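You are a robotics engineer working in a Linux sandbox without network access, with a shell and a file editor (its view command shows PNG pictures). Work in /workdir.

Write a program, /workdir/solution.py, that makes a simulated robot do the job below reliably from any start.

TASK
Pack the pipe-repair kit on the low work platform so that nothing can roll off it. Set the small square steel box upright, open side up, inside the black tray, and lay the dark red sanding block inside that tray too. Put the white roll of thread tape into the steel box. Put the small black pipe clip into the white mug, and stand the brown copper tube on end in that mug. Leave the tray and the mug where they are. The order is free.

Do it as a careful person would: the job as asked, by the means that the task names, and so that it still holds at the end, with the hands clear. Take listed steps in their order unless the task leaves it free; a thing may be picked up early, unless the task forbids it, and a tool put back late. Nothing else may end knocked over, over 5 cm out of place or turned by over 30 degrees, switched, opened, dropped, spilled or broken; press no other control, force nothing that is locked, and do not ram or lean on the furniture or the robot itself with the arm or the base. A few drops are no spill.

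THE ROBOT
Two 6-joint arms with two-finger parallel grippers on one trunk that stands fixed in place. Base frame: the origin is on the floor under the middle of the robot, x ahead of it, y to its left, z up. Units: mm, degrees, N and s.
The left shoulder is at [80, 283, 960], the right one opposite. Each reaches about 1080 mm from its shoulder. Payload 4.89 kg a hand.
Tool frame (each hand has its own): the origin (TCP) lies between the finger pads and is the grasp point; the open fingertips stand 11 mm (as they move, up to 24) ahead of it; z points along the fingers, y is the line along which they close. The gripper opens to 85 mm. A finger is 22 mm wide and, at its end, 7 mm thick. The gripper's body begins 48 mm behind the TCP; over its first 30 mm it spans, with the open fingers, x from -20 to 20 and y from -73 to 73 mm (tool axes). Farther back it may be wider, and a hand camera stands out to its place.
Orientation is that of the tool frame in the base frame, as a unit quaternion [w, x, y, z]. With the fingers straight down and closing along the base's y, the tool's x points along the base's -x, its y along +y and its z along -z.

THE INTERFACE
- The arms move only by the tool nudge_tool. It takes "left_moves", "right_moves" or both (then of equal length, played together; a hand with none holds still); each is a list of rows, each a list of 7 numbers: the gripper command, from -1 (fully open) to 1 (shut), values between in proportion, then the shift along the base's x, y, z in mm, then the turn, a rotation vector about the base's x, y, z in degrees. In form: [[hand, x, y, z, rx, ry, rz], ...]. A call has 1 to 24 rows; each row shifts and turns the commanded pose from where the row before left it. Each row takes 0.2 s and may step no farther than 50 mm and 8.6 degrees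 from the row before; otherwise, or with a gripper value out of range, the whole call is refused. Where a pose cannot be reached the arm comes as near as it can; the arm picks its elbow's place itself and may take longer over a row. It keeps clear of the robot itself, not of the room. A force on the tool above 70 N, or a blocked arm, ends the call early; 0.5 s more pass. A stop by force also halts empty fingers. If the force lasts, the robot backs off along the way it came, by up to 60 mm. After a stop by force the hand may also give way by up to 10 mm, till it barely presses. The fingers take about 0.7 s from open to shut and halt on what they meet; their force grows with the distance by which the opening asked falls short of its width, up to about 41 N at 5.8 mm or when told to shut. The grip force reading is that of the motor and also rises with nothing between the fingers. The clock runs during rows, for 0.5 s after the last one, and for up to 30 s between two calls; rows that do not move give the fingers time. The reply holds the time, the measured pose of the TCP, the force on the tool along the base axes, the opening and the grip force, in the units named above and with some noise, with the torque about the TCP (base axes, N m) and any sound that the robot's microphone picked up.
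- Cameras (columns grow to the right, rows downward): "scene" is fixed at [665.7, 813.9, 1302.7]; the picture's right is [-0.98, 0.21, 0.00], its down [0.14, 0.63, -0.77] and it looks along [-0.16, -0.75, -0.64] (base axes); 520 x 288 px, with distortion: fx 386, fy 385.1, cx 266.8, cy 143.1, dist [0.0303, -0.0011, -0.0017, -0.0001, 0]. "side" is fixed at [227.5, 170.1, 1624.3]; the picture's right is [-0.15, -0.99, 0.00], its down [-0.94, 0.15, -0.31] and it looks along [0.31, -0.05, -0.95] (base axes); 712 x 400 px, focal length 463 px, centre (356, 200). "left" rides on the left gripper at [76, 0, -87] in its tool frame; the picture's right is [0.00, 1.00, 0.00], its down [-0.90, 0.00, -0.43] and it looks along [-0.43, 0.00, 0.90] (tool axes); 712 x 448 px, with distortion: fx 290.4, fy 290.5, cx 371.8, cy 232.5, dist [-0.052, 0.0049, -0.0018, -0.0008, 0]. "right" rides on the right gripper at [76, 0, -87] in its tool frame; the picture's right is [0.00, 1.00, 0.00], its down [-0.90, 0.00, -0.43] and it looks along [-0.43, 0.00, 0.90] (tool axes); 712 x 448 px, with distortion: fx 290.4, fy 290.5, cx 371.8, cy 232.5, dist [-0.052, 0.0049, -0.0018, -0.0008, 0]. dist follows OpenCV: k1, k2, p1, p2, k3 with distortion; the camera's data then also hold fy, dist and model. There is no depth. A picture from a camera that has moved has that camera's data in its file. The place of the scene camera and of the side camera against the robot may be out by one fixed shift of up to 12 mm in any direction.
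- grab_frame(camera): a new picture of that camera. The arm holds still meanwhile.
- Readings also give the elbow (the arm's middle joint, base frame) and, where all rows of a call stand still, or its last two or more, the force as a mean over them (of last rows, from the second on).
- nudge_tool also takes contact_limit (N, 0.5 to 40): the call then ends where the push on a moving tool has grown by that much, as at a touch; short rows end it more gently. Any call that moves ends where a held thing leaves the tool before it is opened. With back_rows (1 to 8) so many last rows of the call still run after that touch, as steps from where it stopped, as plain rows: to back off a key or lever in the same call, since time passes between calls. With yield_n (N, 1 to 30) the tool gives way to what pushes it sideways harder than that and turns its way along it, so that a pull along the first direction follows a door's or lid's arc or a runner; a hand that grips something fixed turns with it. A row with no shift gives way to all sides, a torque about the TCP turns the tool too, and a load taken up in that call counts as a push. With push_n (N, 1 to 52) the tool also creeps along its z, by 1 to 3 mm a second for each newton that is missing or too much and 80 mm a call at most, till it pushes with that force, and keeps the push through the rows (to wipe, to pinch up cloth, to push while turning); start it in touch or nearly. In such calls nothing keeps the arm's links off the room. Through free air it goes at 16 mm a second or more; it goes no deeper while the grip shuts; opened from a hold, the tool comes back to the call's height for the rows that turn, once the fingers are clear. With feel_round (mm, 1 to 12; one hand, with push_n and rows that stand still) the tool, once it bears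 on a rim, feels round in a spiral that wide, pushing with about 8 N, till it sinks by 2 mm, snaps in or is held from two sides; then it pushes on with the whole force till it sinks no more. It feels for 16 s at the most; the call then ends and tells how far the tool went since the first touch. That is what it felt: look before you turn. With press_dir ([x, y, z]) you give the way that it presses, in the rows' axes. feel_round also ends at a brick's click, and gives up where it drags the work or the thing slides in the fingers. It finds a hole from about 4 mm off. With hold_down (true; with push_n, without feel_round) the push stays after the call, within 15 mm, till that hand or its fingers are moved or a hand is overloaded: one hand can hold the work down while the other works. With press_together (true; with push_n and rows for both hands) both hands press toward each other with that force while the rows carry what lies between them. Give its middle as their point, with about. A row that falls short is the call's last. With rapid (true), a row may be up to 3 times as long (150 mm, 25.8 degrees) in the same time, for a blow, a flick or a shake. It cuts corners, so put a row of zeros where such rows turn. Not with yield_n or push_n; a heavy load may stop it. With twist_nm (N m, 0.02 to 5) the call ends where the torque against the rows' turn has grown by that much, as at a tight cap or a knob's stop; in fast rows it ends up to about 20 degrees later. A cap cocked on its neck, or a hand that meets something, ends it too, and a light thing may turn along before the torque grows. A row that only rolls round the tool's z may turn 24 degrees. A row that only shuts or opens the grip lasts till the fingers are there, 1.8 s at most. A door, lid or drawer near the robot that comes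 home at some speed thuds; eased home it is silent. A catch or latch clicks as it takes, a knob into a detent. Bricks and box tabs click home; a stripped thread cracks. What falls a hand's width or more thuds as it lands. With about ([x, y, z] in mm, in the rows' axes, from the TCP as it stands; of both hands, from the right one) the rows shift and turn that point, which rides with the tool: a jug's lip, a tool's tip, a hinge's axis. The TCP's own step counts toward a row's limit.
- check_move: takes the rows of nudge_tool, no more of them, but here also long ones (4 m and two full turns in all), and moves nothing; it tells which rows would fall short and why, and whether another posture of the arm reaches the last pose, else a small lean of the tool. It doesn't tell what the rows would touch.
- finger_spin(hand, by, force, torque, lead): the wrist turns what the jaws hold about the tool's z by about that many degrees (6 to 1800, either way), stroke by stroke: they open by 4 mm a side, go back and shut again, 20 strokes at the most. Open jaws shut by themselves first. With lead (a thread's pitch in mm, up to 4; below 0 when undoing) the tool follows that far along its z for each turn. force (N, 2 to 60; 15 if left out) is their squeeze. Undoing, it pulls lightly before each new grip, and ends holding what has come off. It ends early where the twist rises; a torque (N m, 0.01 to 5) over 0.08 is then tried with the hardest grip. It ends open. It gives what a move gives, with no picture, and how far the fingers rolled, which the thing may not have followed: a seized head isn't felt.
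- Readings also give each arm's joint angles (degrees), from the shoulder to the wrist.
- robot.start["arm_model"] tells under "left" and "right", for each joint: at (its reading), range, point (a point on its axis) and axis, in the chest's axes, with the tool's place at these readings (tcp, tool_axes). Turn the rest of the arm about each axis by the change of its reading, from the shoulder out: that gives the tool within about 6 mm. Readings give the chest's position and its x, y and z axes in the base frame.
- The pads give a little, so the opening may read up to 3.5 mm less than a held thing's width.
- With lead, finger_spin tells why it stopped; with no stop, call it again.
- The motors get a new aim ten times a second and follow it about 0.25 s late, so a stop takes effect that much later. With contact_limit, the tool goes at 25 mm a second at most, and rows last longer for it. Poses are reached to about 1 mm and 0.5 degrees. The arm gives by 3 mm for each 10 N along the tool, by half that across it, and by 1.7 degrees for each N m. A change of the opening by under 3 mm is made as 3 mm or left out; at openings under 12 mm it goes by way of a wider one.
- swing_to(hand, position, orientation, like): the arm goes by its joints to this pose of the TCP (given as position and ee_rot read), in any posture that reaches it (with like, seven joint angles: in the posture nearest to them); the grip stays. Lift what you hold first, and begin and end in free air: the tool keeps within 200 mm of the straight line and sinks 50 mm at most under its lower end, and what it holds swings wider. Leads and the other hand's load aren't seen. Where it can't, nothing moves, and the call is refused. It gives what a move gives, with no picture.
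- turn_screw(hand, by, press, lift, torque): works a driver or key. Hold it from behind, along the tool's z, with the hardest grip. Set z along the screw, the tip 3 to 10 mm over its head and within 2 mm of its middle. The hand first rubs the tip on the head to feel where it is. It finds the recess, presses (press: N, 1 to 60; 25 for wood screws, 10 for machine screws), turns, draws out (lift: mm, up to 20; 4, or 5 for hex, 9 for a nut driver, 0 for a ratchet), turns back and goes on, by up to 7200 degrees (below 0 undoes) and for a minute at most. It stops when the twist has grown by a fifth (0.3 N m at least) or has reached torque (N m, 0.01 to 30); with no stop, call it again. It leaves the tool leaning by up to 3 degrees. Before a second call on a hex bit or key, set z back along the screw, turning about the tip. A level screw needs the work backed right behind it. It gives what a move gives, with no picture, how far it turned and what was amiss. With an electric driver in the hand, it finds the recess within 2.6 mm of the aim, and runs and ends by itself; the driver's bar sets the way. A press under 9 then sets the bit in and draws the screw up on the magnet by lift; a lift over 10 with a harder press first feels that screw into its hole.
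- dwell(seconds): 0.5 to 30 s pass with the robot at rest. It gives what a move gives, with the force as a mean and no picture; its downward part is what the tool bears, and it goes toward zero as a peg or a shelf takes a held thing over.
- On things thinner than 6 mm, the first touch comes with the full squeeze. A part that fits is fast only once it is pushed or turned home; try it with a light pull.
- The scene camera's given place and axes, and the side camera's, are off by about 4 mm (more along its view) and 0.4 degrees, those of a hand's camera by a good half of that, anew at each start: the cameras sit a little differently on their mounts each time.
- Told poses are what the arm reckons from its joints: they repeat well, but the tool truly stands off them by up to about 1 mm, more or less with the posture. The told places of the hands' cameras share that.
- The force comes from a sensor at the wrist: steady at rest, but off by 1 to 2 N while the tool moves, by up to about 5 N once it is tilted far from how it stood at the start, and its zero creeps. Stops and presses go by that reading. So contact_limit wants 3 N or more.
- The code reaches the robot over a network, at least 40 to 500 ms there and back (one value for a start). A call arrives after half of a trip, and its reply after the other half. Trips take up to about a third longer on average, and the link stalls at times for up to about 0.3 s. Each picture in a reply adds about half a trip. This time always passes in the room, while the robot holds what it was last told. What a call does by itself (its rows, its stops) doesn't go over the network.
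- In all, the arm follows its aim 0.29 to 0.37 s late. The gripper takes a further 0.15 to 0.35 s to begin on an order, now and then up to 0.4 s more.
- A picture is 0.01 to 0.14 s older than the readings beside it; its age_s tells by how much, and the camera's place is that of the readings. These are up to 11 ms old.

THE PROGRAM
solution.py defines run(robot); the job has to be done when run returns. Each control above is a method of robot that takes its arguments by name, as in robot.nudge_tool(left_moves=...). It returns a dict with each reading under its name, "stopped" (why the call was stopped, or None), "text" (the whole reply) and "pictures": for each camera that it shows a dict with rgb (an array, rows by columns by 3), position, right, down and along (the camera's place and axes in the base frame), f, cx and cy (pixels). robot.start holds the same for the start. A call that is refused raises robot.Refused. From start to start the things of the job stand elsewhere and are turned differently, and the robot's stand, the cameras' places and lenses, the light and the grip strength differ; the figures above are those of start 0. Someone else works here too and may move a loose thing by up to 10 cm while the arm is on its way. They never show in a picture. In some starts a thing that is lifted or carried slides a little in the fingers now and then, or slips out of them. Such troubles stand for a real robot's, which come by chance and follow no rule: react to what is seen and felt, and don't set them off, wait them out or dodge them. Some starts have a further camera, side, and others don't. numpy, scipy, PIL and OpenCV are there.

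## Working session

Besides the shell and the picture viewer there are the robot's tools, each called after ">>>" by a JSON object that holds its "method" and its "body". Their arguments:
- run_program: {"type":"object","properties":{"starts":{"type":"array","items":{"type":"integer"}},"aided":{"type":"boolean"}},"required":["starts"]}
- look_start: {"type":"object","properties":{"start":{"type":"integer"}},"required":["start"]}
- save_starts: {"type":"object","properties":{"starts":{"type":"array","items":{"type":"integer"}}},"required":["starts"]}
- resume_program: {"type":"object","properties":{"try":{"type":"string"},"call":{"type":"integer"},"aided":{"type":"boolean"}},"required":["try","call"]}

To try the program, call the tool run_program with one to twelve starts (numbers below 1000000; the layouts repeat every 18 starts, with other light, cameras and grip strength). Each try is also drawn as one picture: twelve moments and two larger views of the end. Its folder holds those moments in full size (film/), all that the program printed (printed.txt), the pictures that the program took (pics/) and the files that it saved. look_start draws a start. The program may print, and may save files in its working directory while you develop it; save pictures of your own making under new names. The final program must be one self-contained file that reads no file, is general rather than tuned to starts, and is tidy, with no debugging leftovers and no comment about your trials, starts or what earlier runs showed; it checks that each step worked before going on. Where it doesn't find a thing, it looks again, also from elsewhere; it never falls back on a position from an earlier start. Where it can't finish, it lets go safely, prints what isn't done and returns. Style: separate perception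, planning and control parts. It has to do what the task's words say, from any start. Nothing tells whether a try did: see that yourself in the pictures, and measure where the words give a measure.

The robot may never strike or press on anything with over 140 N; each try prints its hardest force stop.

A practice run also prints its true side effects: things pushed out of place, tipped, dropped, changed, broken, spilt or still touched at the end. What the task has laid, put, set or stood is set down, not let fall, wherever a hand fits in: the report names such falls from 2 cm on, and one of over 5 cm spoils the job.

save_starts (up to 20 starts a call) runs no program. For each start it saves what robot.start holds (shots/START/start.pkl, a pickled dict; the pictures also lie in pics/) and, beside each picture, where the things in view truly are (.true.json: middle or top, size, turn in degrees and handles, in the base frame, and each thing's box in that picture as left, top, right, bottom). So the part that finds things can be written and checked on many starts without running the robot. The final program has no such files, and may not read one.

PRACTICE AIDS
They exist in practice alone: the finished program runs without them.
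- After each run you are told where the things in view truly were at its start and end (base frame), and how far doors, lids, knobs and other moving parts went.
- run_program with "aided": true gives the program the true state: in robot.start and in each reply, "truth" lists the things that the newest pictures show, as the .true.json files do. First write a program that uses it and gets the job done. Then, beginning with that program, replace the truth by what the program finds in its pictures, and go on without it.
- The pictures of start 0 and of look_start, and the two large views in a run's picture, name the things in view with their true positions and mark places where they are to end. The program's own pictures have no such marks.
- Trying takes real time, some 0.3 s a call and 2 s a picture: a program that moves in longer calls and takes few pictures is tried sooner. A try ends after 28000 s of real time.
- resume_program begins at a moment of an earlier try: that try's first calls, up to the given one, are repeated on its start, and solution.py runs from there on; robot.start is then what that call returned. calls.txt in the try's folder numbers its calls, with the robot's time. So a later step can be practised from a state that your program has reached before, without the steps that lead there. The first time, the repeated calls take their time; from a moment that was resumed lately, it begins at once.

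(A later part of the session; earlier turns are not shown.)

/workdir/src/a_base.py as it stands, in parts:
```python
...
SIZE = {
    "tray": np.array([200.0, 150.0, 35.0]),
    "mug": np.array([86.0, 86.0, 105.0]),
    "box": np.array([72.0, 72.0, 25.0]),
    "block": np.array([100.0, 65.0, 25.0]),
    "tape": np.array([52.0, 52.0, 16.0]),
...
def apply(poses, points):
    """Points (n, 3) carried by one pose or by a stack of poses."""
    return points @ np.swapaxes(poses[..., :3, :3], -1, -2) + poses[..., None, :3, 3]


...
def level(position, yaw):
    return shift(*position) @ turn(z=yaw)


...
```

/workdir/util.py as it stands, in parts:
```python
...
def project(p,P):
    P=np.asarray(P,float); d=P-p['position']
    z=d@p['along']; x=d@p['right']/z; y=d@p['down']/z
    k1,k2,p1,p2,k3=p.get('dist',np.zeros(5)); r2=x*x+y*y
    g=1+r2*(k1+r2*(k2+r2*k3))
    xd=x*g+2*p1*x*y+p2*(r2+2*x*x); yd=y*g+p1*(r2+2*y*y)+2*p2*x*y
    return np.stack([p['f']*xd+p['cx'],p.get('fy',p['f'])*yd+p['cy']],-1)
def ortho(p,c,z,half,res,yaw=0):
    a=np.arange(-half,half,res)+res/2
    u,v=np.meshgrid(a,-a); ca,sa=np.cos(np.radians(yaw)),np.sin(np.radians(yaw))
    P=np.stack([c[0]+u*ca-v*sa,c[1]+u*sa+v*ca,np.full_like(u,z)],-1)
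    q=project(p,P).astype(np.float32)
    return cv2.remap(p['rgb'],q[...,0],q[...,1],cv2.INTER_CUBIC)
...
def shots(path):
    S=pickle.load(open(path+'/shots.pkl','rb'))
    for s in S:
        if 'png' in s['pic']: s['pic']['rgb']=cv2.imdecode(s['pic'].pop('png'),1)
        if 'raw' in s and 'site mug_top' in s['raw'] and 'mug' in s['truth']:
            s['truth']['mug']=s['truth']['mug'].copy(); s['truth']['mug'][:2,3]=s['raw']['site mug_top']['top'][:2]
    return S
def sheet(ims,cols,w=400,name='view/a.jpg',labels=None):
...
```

View /workdir/view/a.jpg

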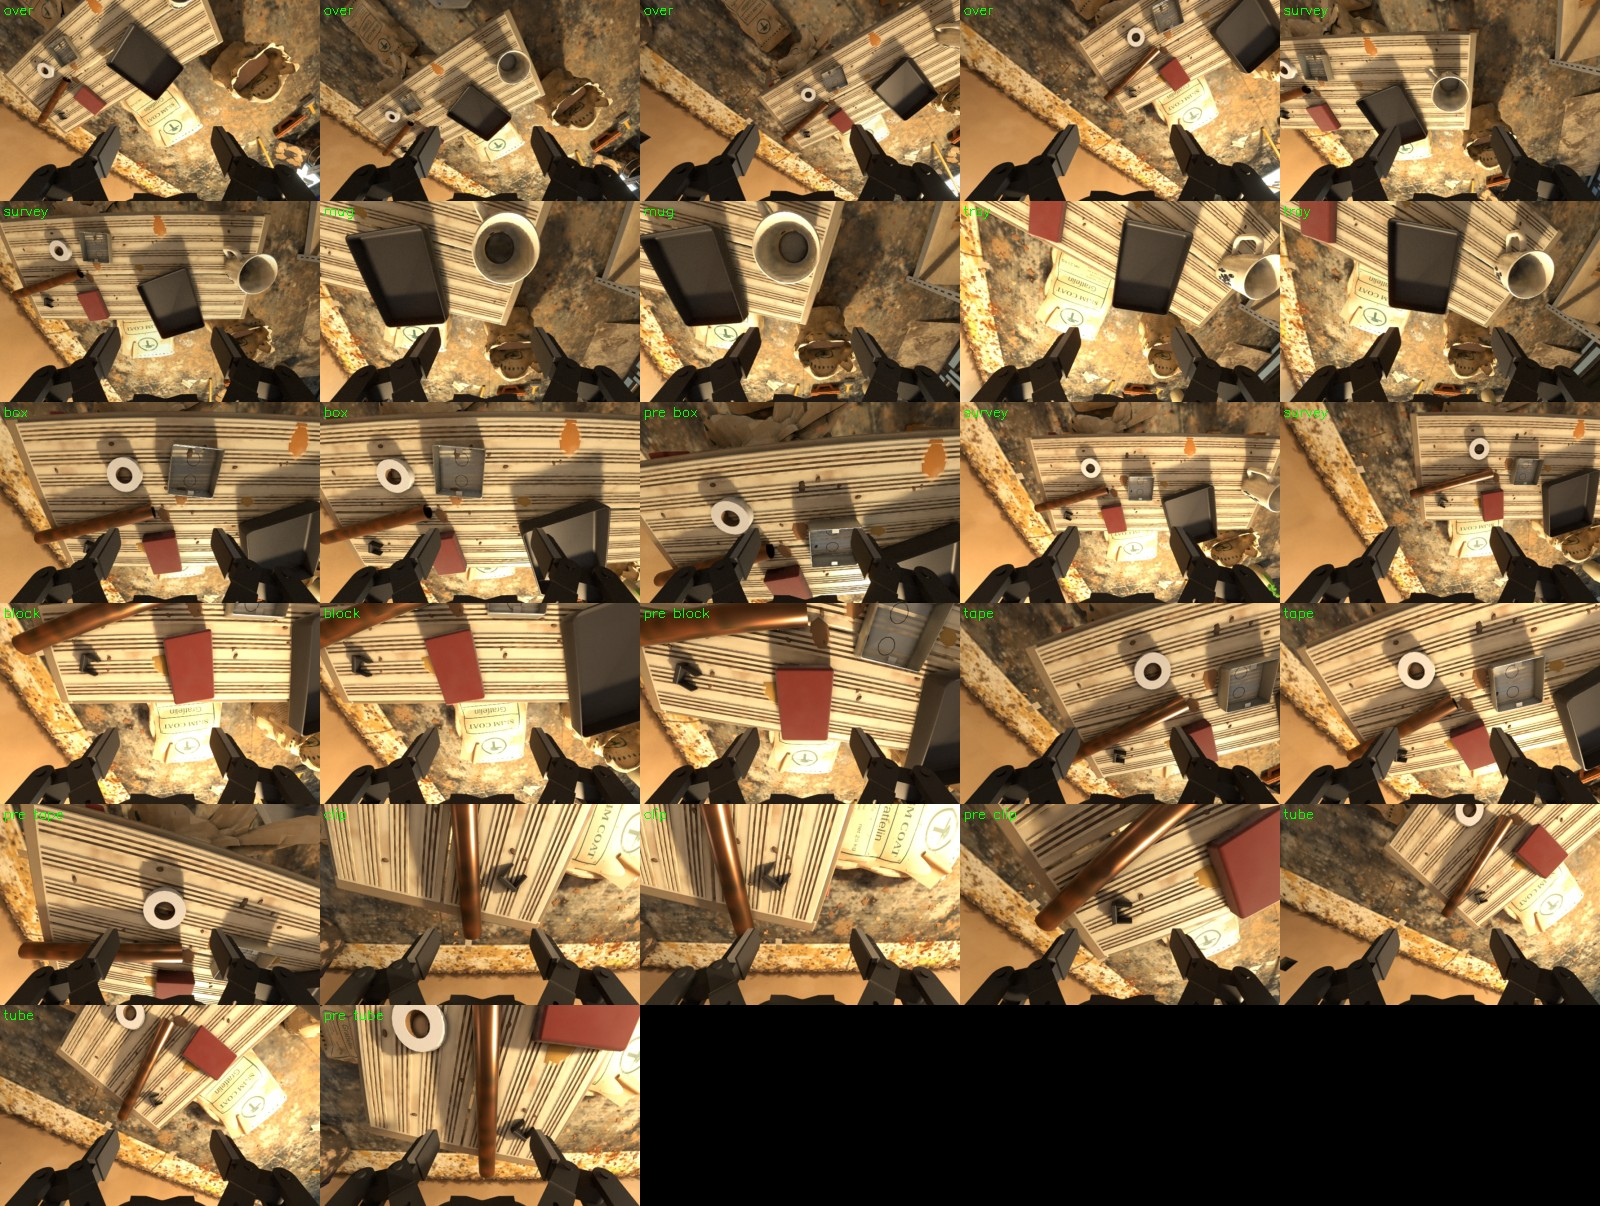

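>>> {"method": "run_program", "body": {"starts": [2,3,4,5,6,7,8,9,10,11,12,13], "aided": true}}

```text
start 2: the program ran to its end; ended at 77 s after 58 calls; force stops 0; side effects: none; picture: runs/006_start2/film.png
truly, at the start (base frame, mm): steel back box middle [630.0, -53.0, 581.0], turned -45.0 degrees; tray top [607.0, 143.0, 573.0], turned -45.0 degrees; abrasive block middle [742.0, 48.0, 581.0], turned -147.0 degrees; thread tape roll middle [882.0, -119.0, 577.0], turned -12.0 degrees; steel back box top [630.0, -53.0, 572.0], turned -45.0 degrees; 20 mm black clip middle [869.0, -36.0, 575.0], turned 89.0 degrees; site mug top [451.0, 245.0, 575.0], turned 27.0 degrees; tarnished copper pipe middle [800.0, -200.0, 582.0], turned -38.0 degrees; patterned mug middle [468.0, 253.0, 622.0], turned 27.0 degrees; paperwork tray middle [607.0, 143.0, 586.0], turned -45.0 degrees
truly, at the end (base frame, mm): steel back box middle [630.0, -53.0, 581.0], turned -45.0 degrees; tray top [607.0, 143.0, 573.0], turned -45.0 degrees; abrasive block middle [742.0, 48.0, 581.0], turned -147.0 degrees; thread tape roll middle [832.0, -101.0, 577.0], turned -15.0 degrees; steel back box top [630.0, -53.0, 572.0], turned -45.0 degrees; 20 mm black clip middle [869.0, -36.0, 575.0], turned 89.0 degrees; site mug top [451.0, 245.0, 575.0], turned 27.0 degrees; tarnished copper pipe middle [800.0, -200.0, 582.0], turned -38.0 degrees; patterned mug middle [468.0, 253.0, 622.0], turned 27.0 degrees

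start 3: the program ran to its end; ended at 81 s after 58 calls; force stops 0; side effects: none; picture: runs/006_start3/film.png
truly, at the start (base frame, mm): steel back box middle [776.0, 68.0, 581.0], turned -122.0 degrees; tray top [651.0, 201.0, 573.0], turned 112.0 degrees; abrasive block middle [813.0, -78.0, 581.0], turned 41.0 degrees; thread tape roll middle [694.0, -142.0, 577.0], turned -45.0 degrees; steel back box top [776.0, 68.0, 572.0], turned -122.0 degrees; 20 mm black clip middle [922.0, -134.0, 575.0], turned 62.0 degrees; site mug top [468.0, 307.0, 575.0], turned -113.0 degrees; tarnished copper pipe middle [800.0, -184.0, 582.0], turned -45.0 degrees; paperwork tray middle [651.0, 201.0, 586.0], turned 112.0 degrees; patterned mug middle [461.0, 290.0, 622.0], turned -113.0 degrees
truly, at the end (base frame, mm): steel back box middle [776.0, 68.0, 581.0], turned -122.0 degrees; tray top [651.0, 201.0, 573.0], turned 112.0 degrees; abrasive block middle [813.0, -78.0, 581.0], turned 41.0 degrees; thread tape roll middle [694.0, -142.0, 577.0], turned -45.0 degrees; steel back box top [776.0, 68.0, 572.0], turned -122.0 degrees; 20 mm black clip middle [922.0, -134.0, 575.0], turned 62.0 degrees; tarnished copper pipe middle [800.0, -184.0, 582.0], turned -45.0 degrees; patterned mug middle [461.0, 290.0, 622.0], turned -113.0 degrees

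start 4: the program ran to its end; ended at 85 s after 58 calls; force stops 0; side effects: none; picture: runs/006_start4/film.png
truly, at the start (base frame, mm): steel back box middle [536.0, -46.0, 581.0], turned 136.0 degrees; tray top [619.0, 104.0, 573.0], turned 133.0 degrees; abrasive block middle [798.0, -70.0, 581.0], turned 57.0 degrees; thread tape roll middle [712.0, -13.0, 577.0], turned -64.0 degrees; steel back box top [536.0, -46.0, 572.0], turned 136.0 degrees; 20 mm black clip middle [819.0, -199.0, 575.0], turned -151.0 degrees; site mug top [484.0, 205.0, 575.0], turned 127.0 degrees; tarnished copper pipe middle [900.0, -198.0, 582.0], turned -44.0 degrees; patterned mug middle [473.0, 220.0, 622.0], turned 127.0 degrees; paperwork tray middle [619.0, 104.0, 586.0], turned 133.0 degrees
truly, at the end (base frame, mm): steel back box middle [536.0, -46.0, 581.0], turned 136.0 degrees; tray top [619.0, 104.0, 573.0], turned 133.0 degrees; abrasive block middle [798.0, -70.0, 581.0], turned 57.0 degrees; thread tape roll middle [712.0, -13.0, 577.0], turned -64.0 degrees; steel back box top [536.0, -46.0, 572.0], turned 136.0 degrees; 20 mm black clip middle [819.0, -199.0, 575.0], turned -151.0 degrees; site mug top [484.0, 205.0, 575.0], turned 127.0 degrees; tarnished copper pipe middle [900.0, -198.0, 582.0], turned -44.0 degrees; patterned mug middle [473.0, 220.0, 622.0], turned 127.0 degrees

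start 5: the program ran to its end; ended at 84 s after 58 calls; force stops 0; side effects: none; picture: runs/006_start5/film.png
truly, at the start (base frame, mm): steel back box middle [623.0, -64.0, 581.0], turned 126.0 degrees; tray top [626.0, 153.0, 573.0], turned -120.0 degrees; abrasive block middle [738.0, -6.0, 581.0], turned 24.0 degrees; thread tape roll middle [698.0, -117.0, 577.0], turned -131.0 degrees; steel back box top [623.0, -64.0, 572.0], turned 126.0 degrees; 20 mm black clip middle [842.0, -20.0, 575.0], turned 178.0 degrees; site mug top [545.0, 361.0, 575.0], turned -43.0 degrees; tarnished copper pipe middle [873.0, -192.0, 582.0], turned 25.0 degrees; patterned mug middle [559.0, 349.0, 621.0], turned -43.0 degrees; paperwork tray middle [626.0, 153.0, 586.0], turned -120.0 degrees
truly, at the end (base frame, mm): steel back box middle [623.0, -64.0, 581.0], turned 126.0 degrees; tray top [626.0, 153.0, 573.0], turned -120.0 degrees; abrasive block middle [738.0, -6.0, 581.0], turned 24.0 degrees; thread tape roll middle [698.0, -117.0, 577.0], turned -131.0 degrees; steel back box top [623.0, -64.0, 572.0], turned 126.0 degrees; 20 mm black clip middle [842.0, -20.0, 575.0], turned 178.0 degrees; site mug top [545.0, 361.0, 575.0], turned -43.0 degrees; tarnished copper pipe middle [873.0, -192.0, 582.0], turned 25.0 degrees; patterned mug middle [559.0, 349.0, 621.0], turned -43.0 degrees

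start 6: the program ran to its end; ended at 70 s after 58 calls; force stops 0; side effects: none; picture: runs/006_start6/film.png
truly, at the start (base frame, mm): steel back box middle [535.0, -36.0, 581.0], turned 35.0 degrees; tray top [638.0, 178.0, 573.0], turned 39.0 degrees; abrasive block middle [715.0, 13.0, 581.0], turned -114.0 degrees; thread tape roll middle [659.0, -178.0, 577.0], turned -45.0 degrees; steel back box top [535.0, -36.0, 572.0], turned 35.0 degrees; 20 mm black clip middle [867.0, -125.0, 575.0], turned -169.0 degrees; site mug top [457.0, 264.0, 575.0], turned -169.0 degrees; tarnished copper pipe middle [763.0, -176.0, 582.0], turned -43.0 degrees; paperwork tray middle [638.0, 178.0, 586.0], turned 39.0 degrees
truly, at the end (base frame, mm): steel back box middle [535.0, -36.0, 581.0], turned 35.0 degrees; tray top [638.0, 178.0, 573.0], turned 39.0 degrees; abrasive block middle [715.0, 13.0, 581.0], turned -114.0 degrees; thread tape roll middle [659.0, -178.0, 577.0], turned -45.0 degrees; steel back box top [535.0, -36.0, 572.0], turned 35.0 degrees; 20 mm black clip middle [867.0, -125.0, 575.0], turned -169.0 degrees; site mug top [457.0, 264.0, 575.0], turned -169.0 degrees; tarnished copper pipe middle [763.0, -176.0, 582.0], turned -43.0 degrees; patterned mug middle [439.0, 261.0, 622.0], turned -169.0 degrees

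start 7: the program ran to its end; ended at 82 s after 58 calls; force stops 0; side effects: none; picture: runs/006_start7/film.png
truly, at the start (base frame, mm): steel back box middle [794.0, -81.0, 581.0], turned 130.0 degrees; tray top [636.0, 123.0, 573.0], turned -133.0 degrees; abrasive block middle [757.0, 54.0, 581.0], turned -159.0 degrees; thread tape roll middle [871.0, -141.0, 577.0], turned -125.0 degrees; steel back box top [794.0, -81.0, 572.0], turned 130.0 degrees; 20 mm black clip middle [669.0, -137.0, 575.0], turned -163.0 degrees; site mug top [523.0, 277.0, 575.0], turned 153.0 degrees; tarnished copper pipe middle [800.0, -184.0, 582.0], turned -45.0 degrees; patterned mug middle [507.0, 286.0, 622.0], turned 153.0 degrees
truly, at the end (base frame, mm): steel back box middle [794.0, -81.0, 581.0], turned 130.0 degrees; tray top [636.0, 123.0, 573.0], turned -133.0 degrees; abrasive block middle [757.0, 54.0, 581.0], turned -159.0 degrees; thread tape roll middle [871.0, -141.0, 577.0], turned -125.0 degrees; steel back box top [794.0, -81.0, 572.0], turned 130.0 degrees; 20 mm black clip middle [669.0, -137.0, 575.0], turned -163.0 degrees; site mug top [523.0, 277.0, 575.0], turned 153.0 degrees; tarnished copper pipe middle [800.0, -184.0, 582.0], turned -45.0 degrees; patterned mug middle [507.0, 286.0, 622.0], turned 153.0 degrees

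start 8: the program ran to its end; ended at 83 s after 58 calls; force stops 0; side effects: none; picture: runs/006_start8/film.png
truly, at the start (base frame, mm): steel back box middle [611.0, -117.0, 581.0], turned 137.0 degrees; tray top [625.0, 167.0, 573.0], turned 30.0 degrees; abrasive block middle [705.0, -44.0, 581.0], turned -132.0 degrees; thread tape roll middle [561.0, 10.0, 577.0], turned 149.0 degrees; steel back box top [611.0, -117.0, 572.0], turned 137.0 degrees; 20 mm black clip middle [747.0, -271.0, 575.0], turned -145.0 degrees; site mug top [515.0, 280.0, 575.0], turned 23.0 degrees; tarnished copper pipe middle [851.0, -196.0, 582.0], turned 89.0 degrees; patterned mug middle [533.0, 287.0, 621.0], turned 23.0 degrees; paperwork tray middle [625.0, 167.0, 586.0], turned 30.0 degrees
truly, at the end (base frame, mm): steel back box middle [611.0, -117.0, 581.0], turned 137.0 degrees; tray top [625.0, 167.0, 573.0], turned 30.0 degrees; abrasive block middle [705.0, -44.0, 581.0], turned -132.0 degrees; thread tape roll middle [561.0, 10.0, 577.0], turned 149.0 degrees; steel back box top [611.0, -117.0, 572.0], turned 137.0 degrees; 20 mm black clip middle [747.0, -271.0, 575.0], turned -145.0 degrees; site mug top [515.0, 280.0, 575.0], turned 23.0 degrees; tarnished copper pipe middle [851.0, -196.0, 582.0], turned 89.0 degrees; patterned mug middle [533.0, 287.0, 621.0], turned 23.0 degrees

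start 9: the program ran to its end; ended at 111 s after 58 calls; force stops 0; side effects: none; picture: runs/006_start9/film.png
truly, at the start (base frame, mm): steel back box middle [665.0, -17.0, 581.0], turned -45.0 degrees; tray top [643.0, 179.0, 573.0], turned -45.0 degrees; abrasive block middle [814.0, 59.0, 581.0], turned -128.0 degrees; thread tape roll middle [774.0, -70.0, 577.0], turned -100.0 degrees; steel back box top [665.0, -17.0, 572.0], turned -45.0 degrees; 20 mm black clip middle [880.0, -28.0, 575.0], turned 52.0 degrees; site mug top [486.0, 337.0, 575.0], turned -131.0 degrees; tarnished copper pipe middle [905.0, -135.0, 582.0], turned 38.0 degrees; patterned mug middle [473.0, 324.0, 622.0], turned -131.0 degrees; paperwork tray middle [643.0, 179.0, 586.0], turned -45.0 degrees
truly, at the end (base frame, mm): steel back box middle [665.0, -17.0, 581.0], turned -45.0 degrees; tray top [643.0, 179.0, 573.0], turned -45.0 degrees; abrasive block middle [762.0, 80.0, 581.0], turned -128.0 degrees; thread tape roll middle [774.0, -70.0, 577.0], turned -100.0 degrees; steel back box top [665.0, -17.0, 572.0], turned -45.0 degrees; 20 mm black clip middle [880.0, -28.0, 575.0], turned 52.0 degrees; site mug top [486.0, 337.0, 575.0], turned -131.0 degrees; tarnished copper pipe middle [905.0, -135.0, 582.0], turned 38.0 degrees; patterned mug middle [473.0, 324.0, 622.0], turned -131.0 degrees

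start 10: the program ran to its end; ended at 70 s after 58 calls; force stops 0; side effects: none; picture: runs/006_start10/film.png
truly, at the start (base frame, mm): steel back box middle [634.0, -77.0, 581.0], turned 37.0 degrees; tray top [673.0, 203.0, 573.0], turned 29.0 degrees; abrasive block middle [747.0, -10.0, 581.0], turned 147.0 degrees; thread tape roll middle [875.0, -126.0, 577.0], turned 35.0 degrees; steel back box top [634.0, -77.0, 572.0], turned 37.0 degrees; 20 mm black clip middle [830.0, -73.0, 575.0], turned -155.0 degrees; site mug top [530.0, 301.0, 575.0], turned 52.0 degrees; tarnished copper pipe middle [800.0, -184.0, 582.0], turned -45.0 degrees; patterned mug middle [541.0, 316.0, 621.0], turned 52.0 degrees; paperwork tray middle [673.0, 203.0, 586.0], turned 29.0 degrees
truly, at the end (base frame, mm): steel back box middle [634.0, -77.0, 581.0], turned 37.0 degrees; tray top [673.0, 203.0, 573.0], turned 29.0 degrees; abrasive block middle [747.0, -10.0, 581.0], turned 147.0 degrees; thread tape roll middle [875.0, -126.0, 577.0], turned 35.0 degrees; steel back box top [634.0, -77.0, 572.0], turned 37.0 degrees; 20 mm black clip middle [830.0, -73.0, 575.0], turned -155.0 degrees; site mug top [530.0, 301.0, 575.0], turned 52.0 degrees; tarnished copper pipe middle [800.0, -184.0, 582.0], turned -45.0 degrees; patterned mug middle [541.0, 316.0, 621.0], turned 52.0 degrees

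start 11: the program ran to its end; ended at 70 s after 57 calls; force stops 0; side effects: none; picture: runs/006_start11/film.png
truly, at the start (base frame, mm): steel back box middle [637.0, -1.0, 581.0], turned -45.0 degrees; tray top [710.0, 212.0, 573.0], turned -114.0 degrees; abrasive block middle [812.0, 57.0, 581.0], turned 178.0 degrees; thread tape roll middle [711.0, -47.0, 577.0], turned -124.0 degrees; steel back box top [637.0, -1.0, 572.0], turned -45.0 degrees; 20 mm black clip middle [953.0, -148.0, 575.0], turned -18.0 degrees; site mug top [529.0, 321.0, 575.0], turned 26.0 degrees; tarnished copper pipe middle [883.0, -64.0, 582.0], turned 32.0 degrees; patterned mug middle [546.0, 329.0, 622.0], turned 26.0 degrees; paperwork tray middle [710.0, 212.0, 586.0], turned -114.0 degrees
truly, at the end (base frame, mm): steel back box middle [669.0, 49.0, 581.0], turned -47.0 degrees; tray top [710.0, 212.0, 573.0], turned -114.0 degrees; abrasive block middle [812.0, 57.0, 581.0], turned 178.0 degrees; thread tape roll middle [711.0, -47.0, 577.0], turned -124.0 degrees; steel back box top [669.0, 49.0, 572.0], turned -47.0 degrees; 20 mm black clip middle [953.0, -148.0, 575.0], turned -18.0 degrees; site mug top [529.0, 321.0, 575.0], turned 26.0 degrees; tarnished copper pipe middle [883.0, -64.0, 582.0], turned 32.0 degrees; patterned mug middle [546.0, 329.0, 622.0], turned 26.0 degrees

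start 12: the program ran to its end; ended at 75 s after 58 calls; force stops 0; side effects: none; picture: runs/006_start12/film.png
truly, at the start (base frame, mm): steel back box middle [630.0, -53.0, 581.0], turned -45.0 degrees; tray top [664.0, 172.0, 573.0], turned -45.0 degrees; abrasive block middle [773.0, 36.0, 581.0], turned -92.0 degrees; thread tape roll middle [694.0, -142.0, 577.0], turned -45.0 degrees; steel back box top [630.0, -53.0, 572.0], turned -45.0 degrees; 20 mm black clip middle [871.0, -141.0, 575.0], turned -107.0 degrees; site mug top [435.0, 278.0, 575.0], turned -132.0 degrees; tarnished copper pipe middle [813.0, -44.0, 582.0], turned 53.0 degrees; patterned mug middle [422.0, 264.0, 622.0], turned -132.0 degrees; paperwork tray middle [664.0, 172.0, 586.0], turned -45.0 degrees
truly, at the end (base frame, mm): steel back box middle [630.0, -53.0, 581.0], turned -45.0 degrees; tray top [664.0, 172.0, 573.0], turned -45.0 degrees; abrasive block middle [773.0, 36.0, 581.0], turned -92.0 degrees; thread tape roll middle [694.0, -142.0, 577.0], turned -45.0 degrees; steel back box top [630.0, -53.0, 572.0], turned -45.0 degrees; 20 mm black clip middle [871.0, -141.0, 575.0], turned -107.0 degrees; site mug top [435.0, 278.0, 575.0], turned -132.0 degrees; tarnished copper pipe middle [813.0, -44.0, 582.0], turned 53.0 degrees; patterned mug middle [422.0, 264.0, 622.0], turned -132.0 degrees

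start 13: the program ran to its end; ended at 85 s after 58 calls; force stops 0; side effects: none; picture: runs/006_start13/film.png
truly, at the start (base frame, mm): steel back box middle [651.0, -25.0, 581.0], turned 134.0 degrees; tray top [607.0, 143.0, 573.0], turned -45.0 degrees; abrasive block middle [794.0, 52.0, 581.0], turned 118.0 degrees; thread tape roll middle [694.0, -142.0, 577.0], turned -45.0 degrees; steel back box top [651.0, -25.0, 572.0], turned 134.0 degrees; 20 mm black clip middle [906.0, -98.0, 575.0], turned 115.0 degrees; site mug top [585.0, 384.0, 575.0], turned -110.0 degrees; tarnished copper pipe middle [856.0, -167.0, 582.0], turned 147.0 degrees; patterned mug middle [579.0, 366.0, 621.0], turned -110.0 degrees; paperwork tray middle [607.0, 143.0, 586.0], turned -45.0 degrees
truly, at the end (base frame, mm): steel back box middle [651.0, -25.0, 581.0], turned 134.0 degrees; tray top [607.0, 143.0, 573.0], turned -45.0 degrees; abrasive block middle [794.0, 52.0, 581.0], turned 118.0 degrees; thread tape roll middle [694.0, -142.0, 577.0], turned -45.0 degrees; steel back box top [651.0, -25.0, 572.0], turned 134.0 degrees; 20 mm black clip middle [906.0, -98.0, 575.0], turned 115.0 degrees; site mug top [585.0, 384.0, 575.0], turned -110.0 degrees; tarnished copper pipe middle [856.0, -167.0, 582.0], turned 147.0 degrees; patterned mug middle [579.0, 366.0, 621.0], turned -110.0 degrees
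```

```bash
cd /workdir && cat >> util.py <<'EOF'
DATA=['runs/005_start0','runs/005_start1']+[f'runs/006_start{i}' for i in range(2,14)]
EOF
cat > t1.py <<'EOF'
from util import *
ims=[];f=[]
for r in DATA:
    S=shots(r)
    print(r,S[-1]['raw'].get('hop-up platform',{}).get('centre'),S[-1]['raw'].get('hop-up platform',{}).get('yaw'),end='; ')
    sv=[s for s in S if s['tag']=='survey']
    if len(ims)<8:
        o=ortho(sv[1 if len(ims)%2 else 2]['pic'],(640,50),569,450,1.0,-60)[230:670]
        ims.append(o)
    for side in ('left','right'):
        if len(f)>=8: break
        ss=[s for s in S if s['side']==side]
        m=np.median([s['pic']['rgb'] for s in ss],0).astype(np.uint8)
        m=np.clip(255*(m/255.)**.6,0,255).astype(np.uint8)
        big=cv2.resize(m,None,fx=4,fy=4,interpolation=cv2.INTER_CUBIC)
        s=ss[0]
        P=np.array([[x,sg*y,z] for sg in(-1,1) for x in(-11,11) for y in(42.6,49.6) for z in(11,-26.5)])
        q=project(s['pic'],P@s['tool'][:3,:3].T+s['tool'][:3,3])
        for a in q: cv2.circle(big,(int((a[0]+.5)*4),int((a[1]+.5)*4)),3,(0,255,0),-1)
        f.append(np.hstack([big[1040:1600,780:1180],big[1040:1600,1800:2200]]))
sheet(ims,2,800); sheet(f[:4],2,800,'view/b.jpg')
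EOF
python3 t1.py
```

```text
runs/005_start0 [622.0, 92.0, 285.0] -60.0; runs/005_start1 [658.0, 57.0, 285.0] -60.0; runs/006_start2 [658.0, 57.0, 285.0] -60.0; runs/006_start3 [658.0, 57.0, 285.0] -60.0; runs/006_start4 [658.0, -14.0, 285.0] -59.0; runs/006_start5 [658.0, 57.0, 285.0] -60.0; runs/006_start6 [622.0, 21.0, 285.0] -60.0; runs/006_start7 [658.0, 57.0, 285.0] -60.0; runs/006_start8 [622.0, 21.0, 285.0] -59.0; runs/006_start9 [693.0, 92.0, 285.0] -59.0; runs/006_start10 [658.0, 57.0, 285.0] -59.0; runs/006_start11 [693.0, 92.0, 285.0] -60.0; runs/006_start12 [658.0, 57.0, 285.0] -60.0; runs/006_start13 [658.0, 57.0, 285.0] -60.0; 
```

View /workdir/view/a.jpg

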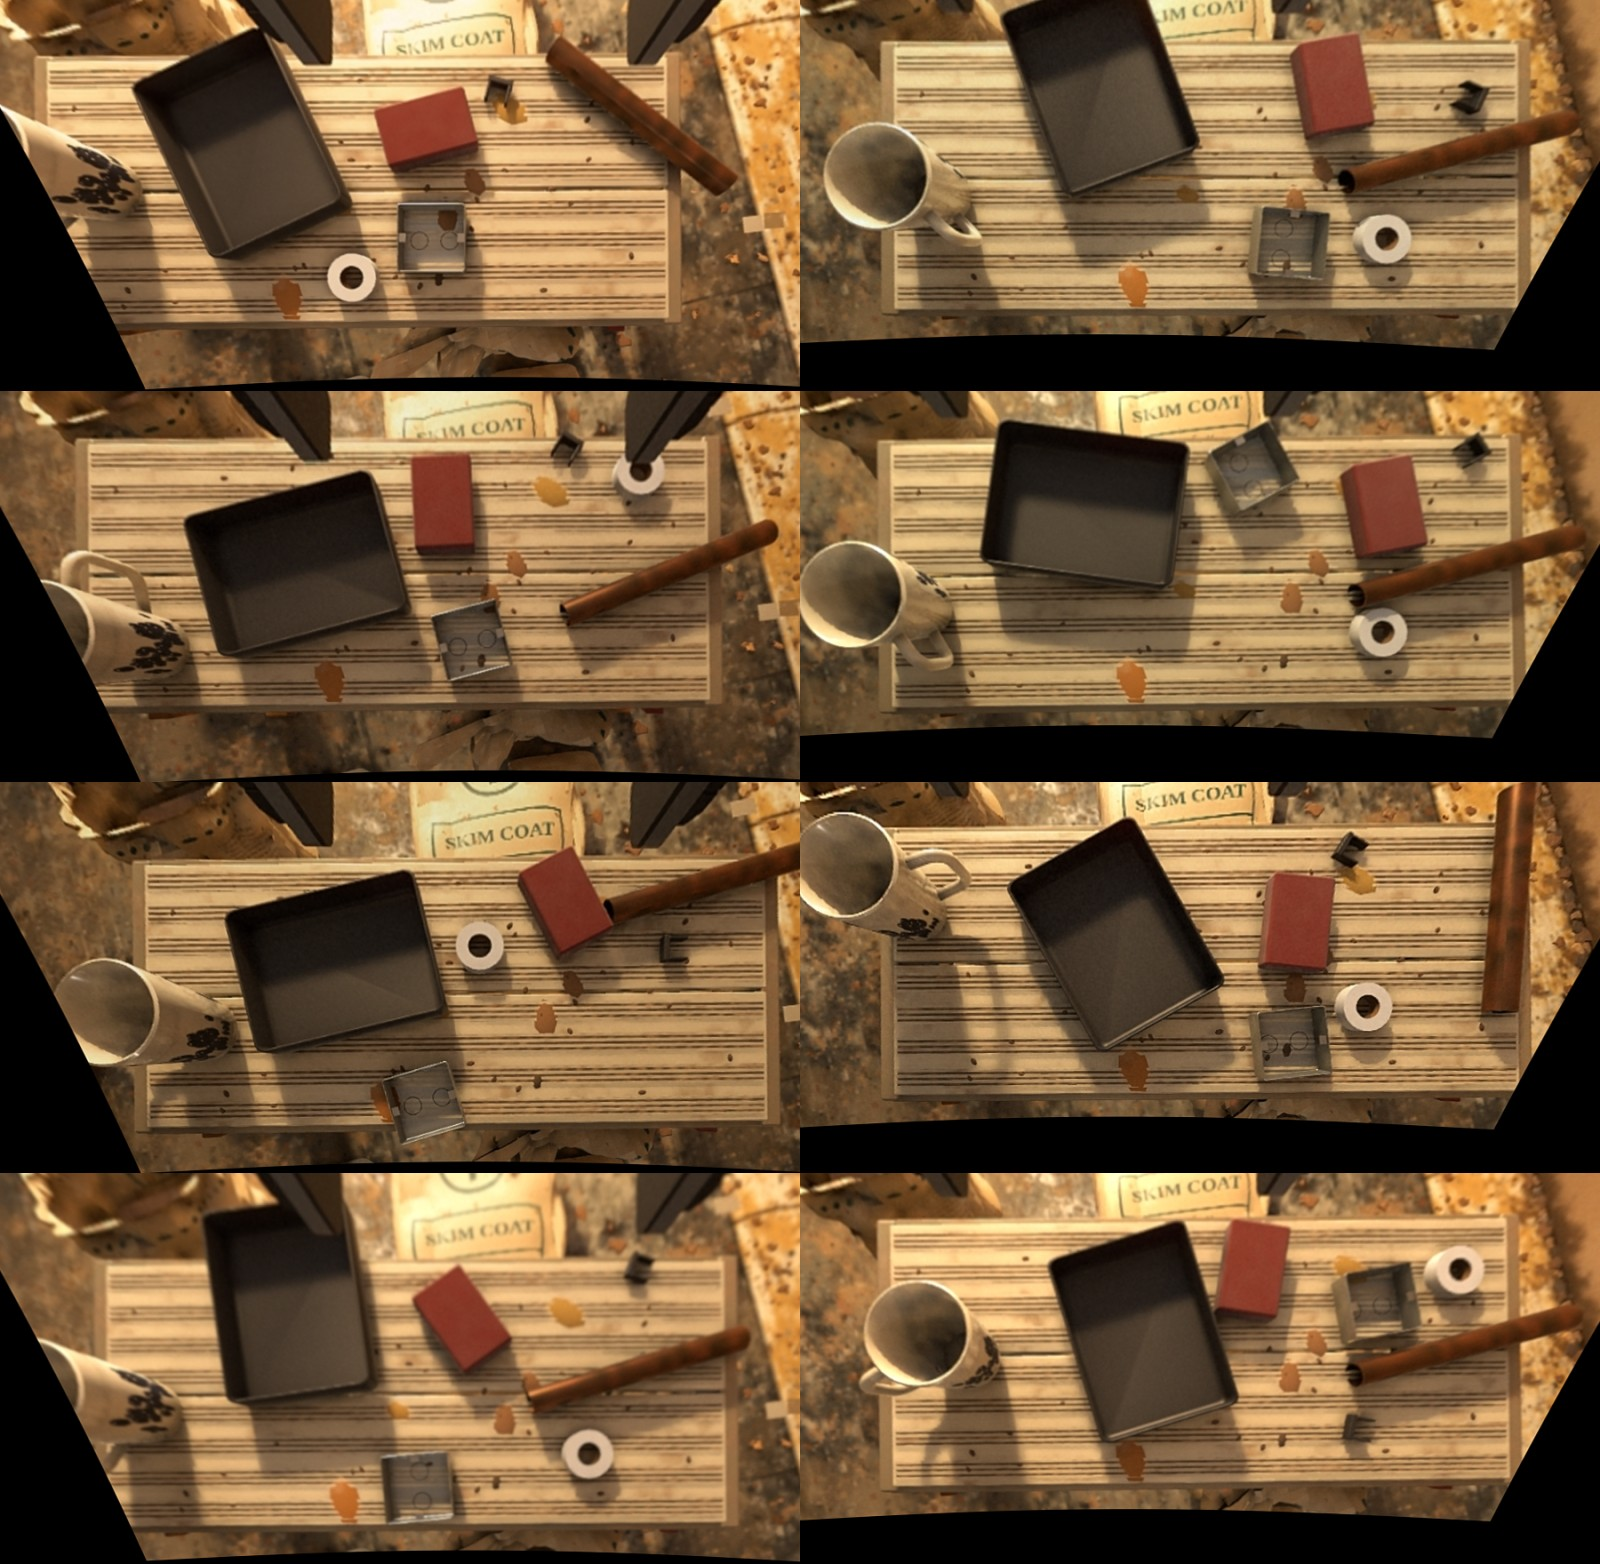

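View /workdir/view/b.jpg

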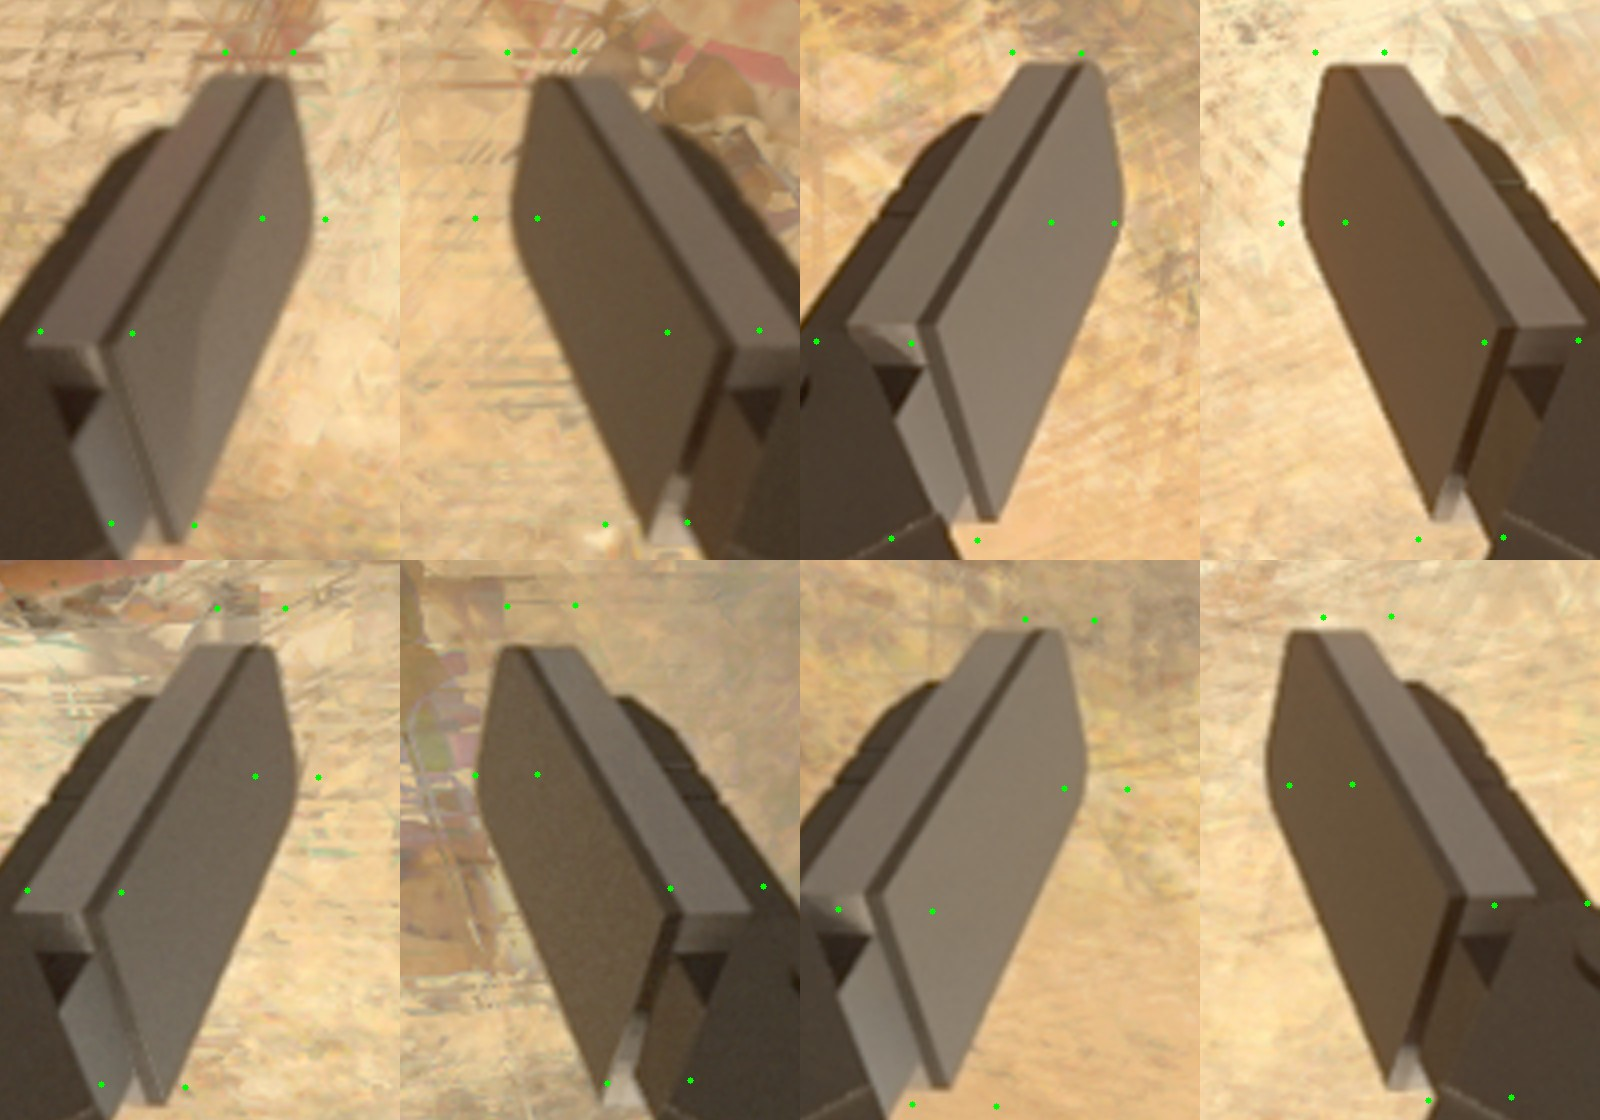

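```bash
cd /workdir && cat > t2.py <<'EOF'
from util import *
import sys; sys.path.insert(0,'.')
exec(open('src/a_base.py').read())
rng=np.random.default_rng(0)
acc={}
def feat(rgb):
    l=np.log(cv2.GaussianBlur(rgb.astype(np.float32),(0,0),.8)+8)
    return np.dstack([l.mean(2),l[...,0]-l[...,1],l[...,1]-l[...,2]])
def samp(F,p,P):
    q=project(p,P); ok=(q[:,0]>0)&(q[:,0]<711)&(q[:,1]>0)&(q[:,1]<262)&((P-p['position'])@p['along']>50)
    q=np.round(q[ok]).astype(int); return F[q[:,1],q[:,0]]
refs=[]
for r in DATA:
    for s in shots(r):
        if s['tag']=='over' or 'hop-up platform' not in s['raw']: continue
        F=feat(s['pic']['rgb']); hp=s['raw']['hop-up platform']
        P=apply(level([*hp['centre'][:2],569],hp['yaw']),rng.uniform(-1,1,(6000,3))*[340,135,0])
        f=samp(F,s['pic'],P)
        if len(f)<200: continue
        lo,hi=np.percentile(f[:,0],[55,90]); ref=np.median(f[(f[:,0]>=lo)&(f[:,0]<=hi)],0); refs.append(ref)
        far=np.all([np.linalg.norm(P[:,:2]-T[:2,3],axis=1)>np.linalg.norm(SIZE[n][:2])/2+(60 if n=='mug' else 15) for n,T in s['truth'].items()],0)
        acc.setdefault('plat',[]).append(samp(F,s['pic'],P[far])[:200]-ref)
        for n,T in s['truth'].items():
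            u=rng.uniform(-1,1,(200,3)); h=SIZE[n]/2
            if n=='tape': a=u[:,0]*np.pi; rr=19+u[:,1]*3; P=np.c_[rr*np.cos(a),rr*np.sin(a),0*a+8]
            elif n=='mug': a=u[:,0]*np.pi; rr=36+u[:,1]*3; P=np.c_[rr*np.cos(a),rr*np.sin(a),0*a+52]
            elif n=='clip': P=np.c_[u[:,0]*9,-9+u[:,1],u[:,2]*2+2]
            elif n=='tube': P=u*[110,8,0]
            else: P=u*(h-6)*[1,1,0]+[0,0,h[2]]
            acc.setdefault(n,[]).append(samp(F,s['pic'],apply(T,P))-ref)
np.set_printoptions(precision=2,suppress=True,linewidth=200)
print('ref',np.percentile(refs,[2,50,98],axis=0).T)
for n,v in acc.items():
    a=np.concatenate(v); print(n.ljust(6),*np.percentile(a,[2,15,50,85,98],axis=0).T)
EOF
python3 t2.py
```

```text
ref [[4.63 5.04 5.29]
 [0.15 0.22 0.27]
 [0.31 0.36 0.4 ]]
plat   [-0.93 -0.46 -0.04  0.18  0.42] [-0.1  -0.02  0.01  0.08  0.22] [-0.09 -0.03  0.    0.09  0.3 ]
box    [-1.27 -0.91 -0.55 -0.3   0.04] [-0.13 -0.09 -0.05 -0.01  0.08] [-0.24 -0.19 -0.13 -0.06  0.03]
block  [-0.87 -0.77 -0.65 -0.53 -0.21] [0.35 0.46 0.56 0.62 0.65] [-0.11 -0.09 -0.07 -0.05 -0.03]
tape   [-0.27  0.14  0.25  0.36  0.53] [-0.16 -0.1  -0.08 -0.07 -0.03] [-0.22 -0.2  -0.19 -0.17 -0.12]
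clip   [-1.8  -1.28 -1.03 -0.72 -0.38] [-0.04 -0.02  0.    0.04  0.12] [-0.15 -0.12 -0.1  -0.04  0.04]
tube   [-1.65 -1.42 -1.14 -0.73  0.18] [-0.03  0.25  0.33  0.4   0.47] [-0.05  0.19  0.27  0.4   0.52]
mug    [-1.28 -0.68 -0.31  0.35  0.6 ] [-0.23 -0.1  -0.    0.03  0.06] [-0.19 -0.08 -0.03  0.02  0.07]
tray   [-2.16 -1.67 -1.08 -0.77 -0.34] [-0.09 -0.05 -0.03  0.02  0.18] [-0.26 -0.2  -0.13 -0.1  -0.02]
```

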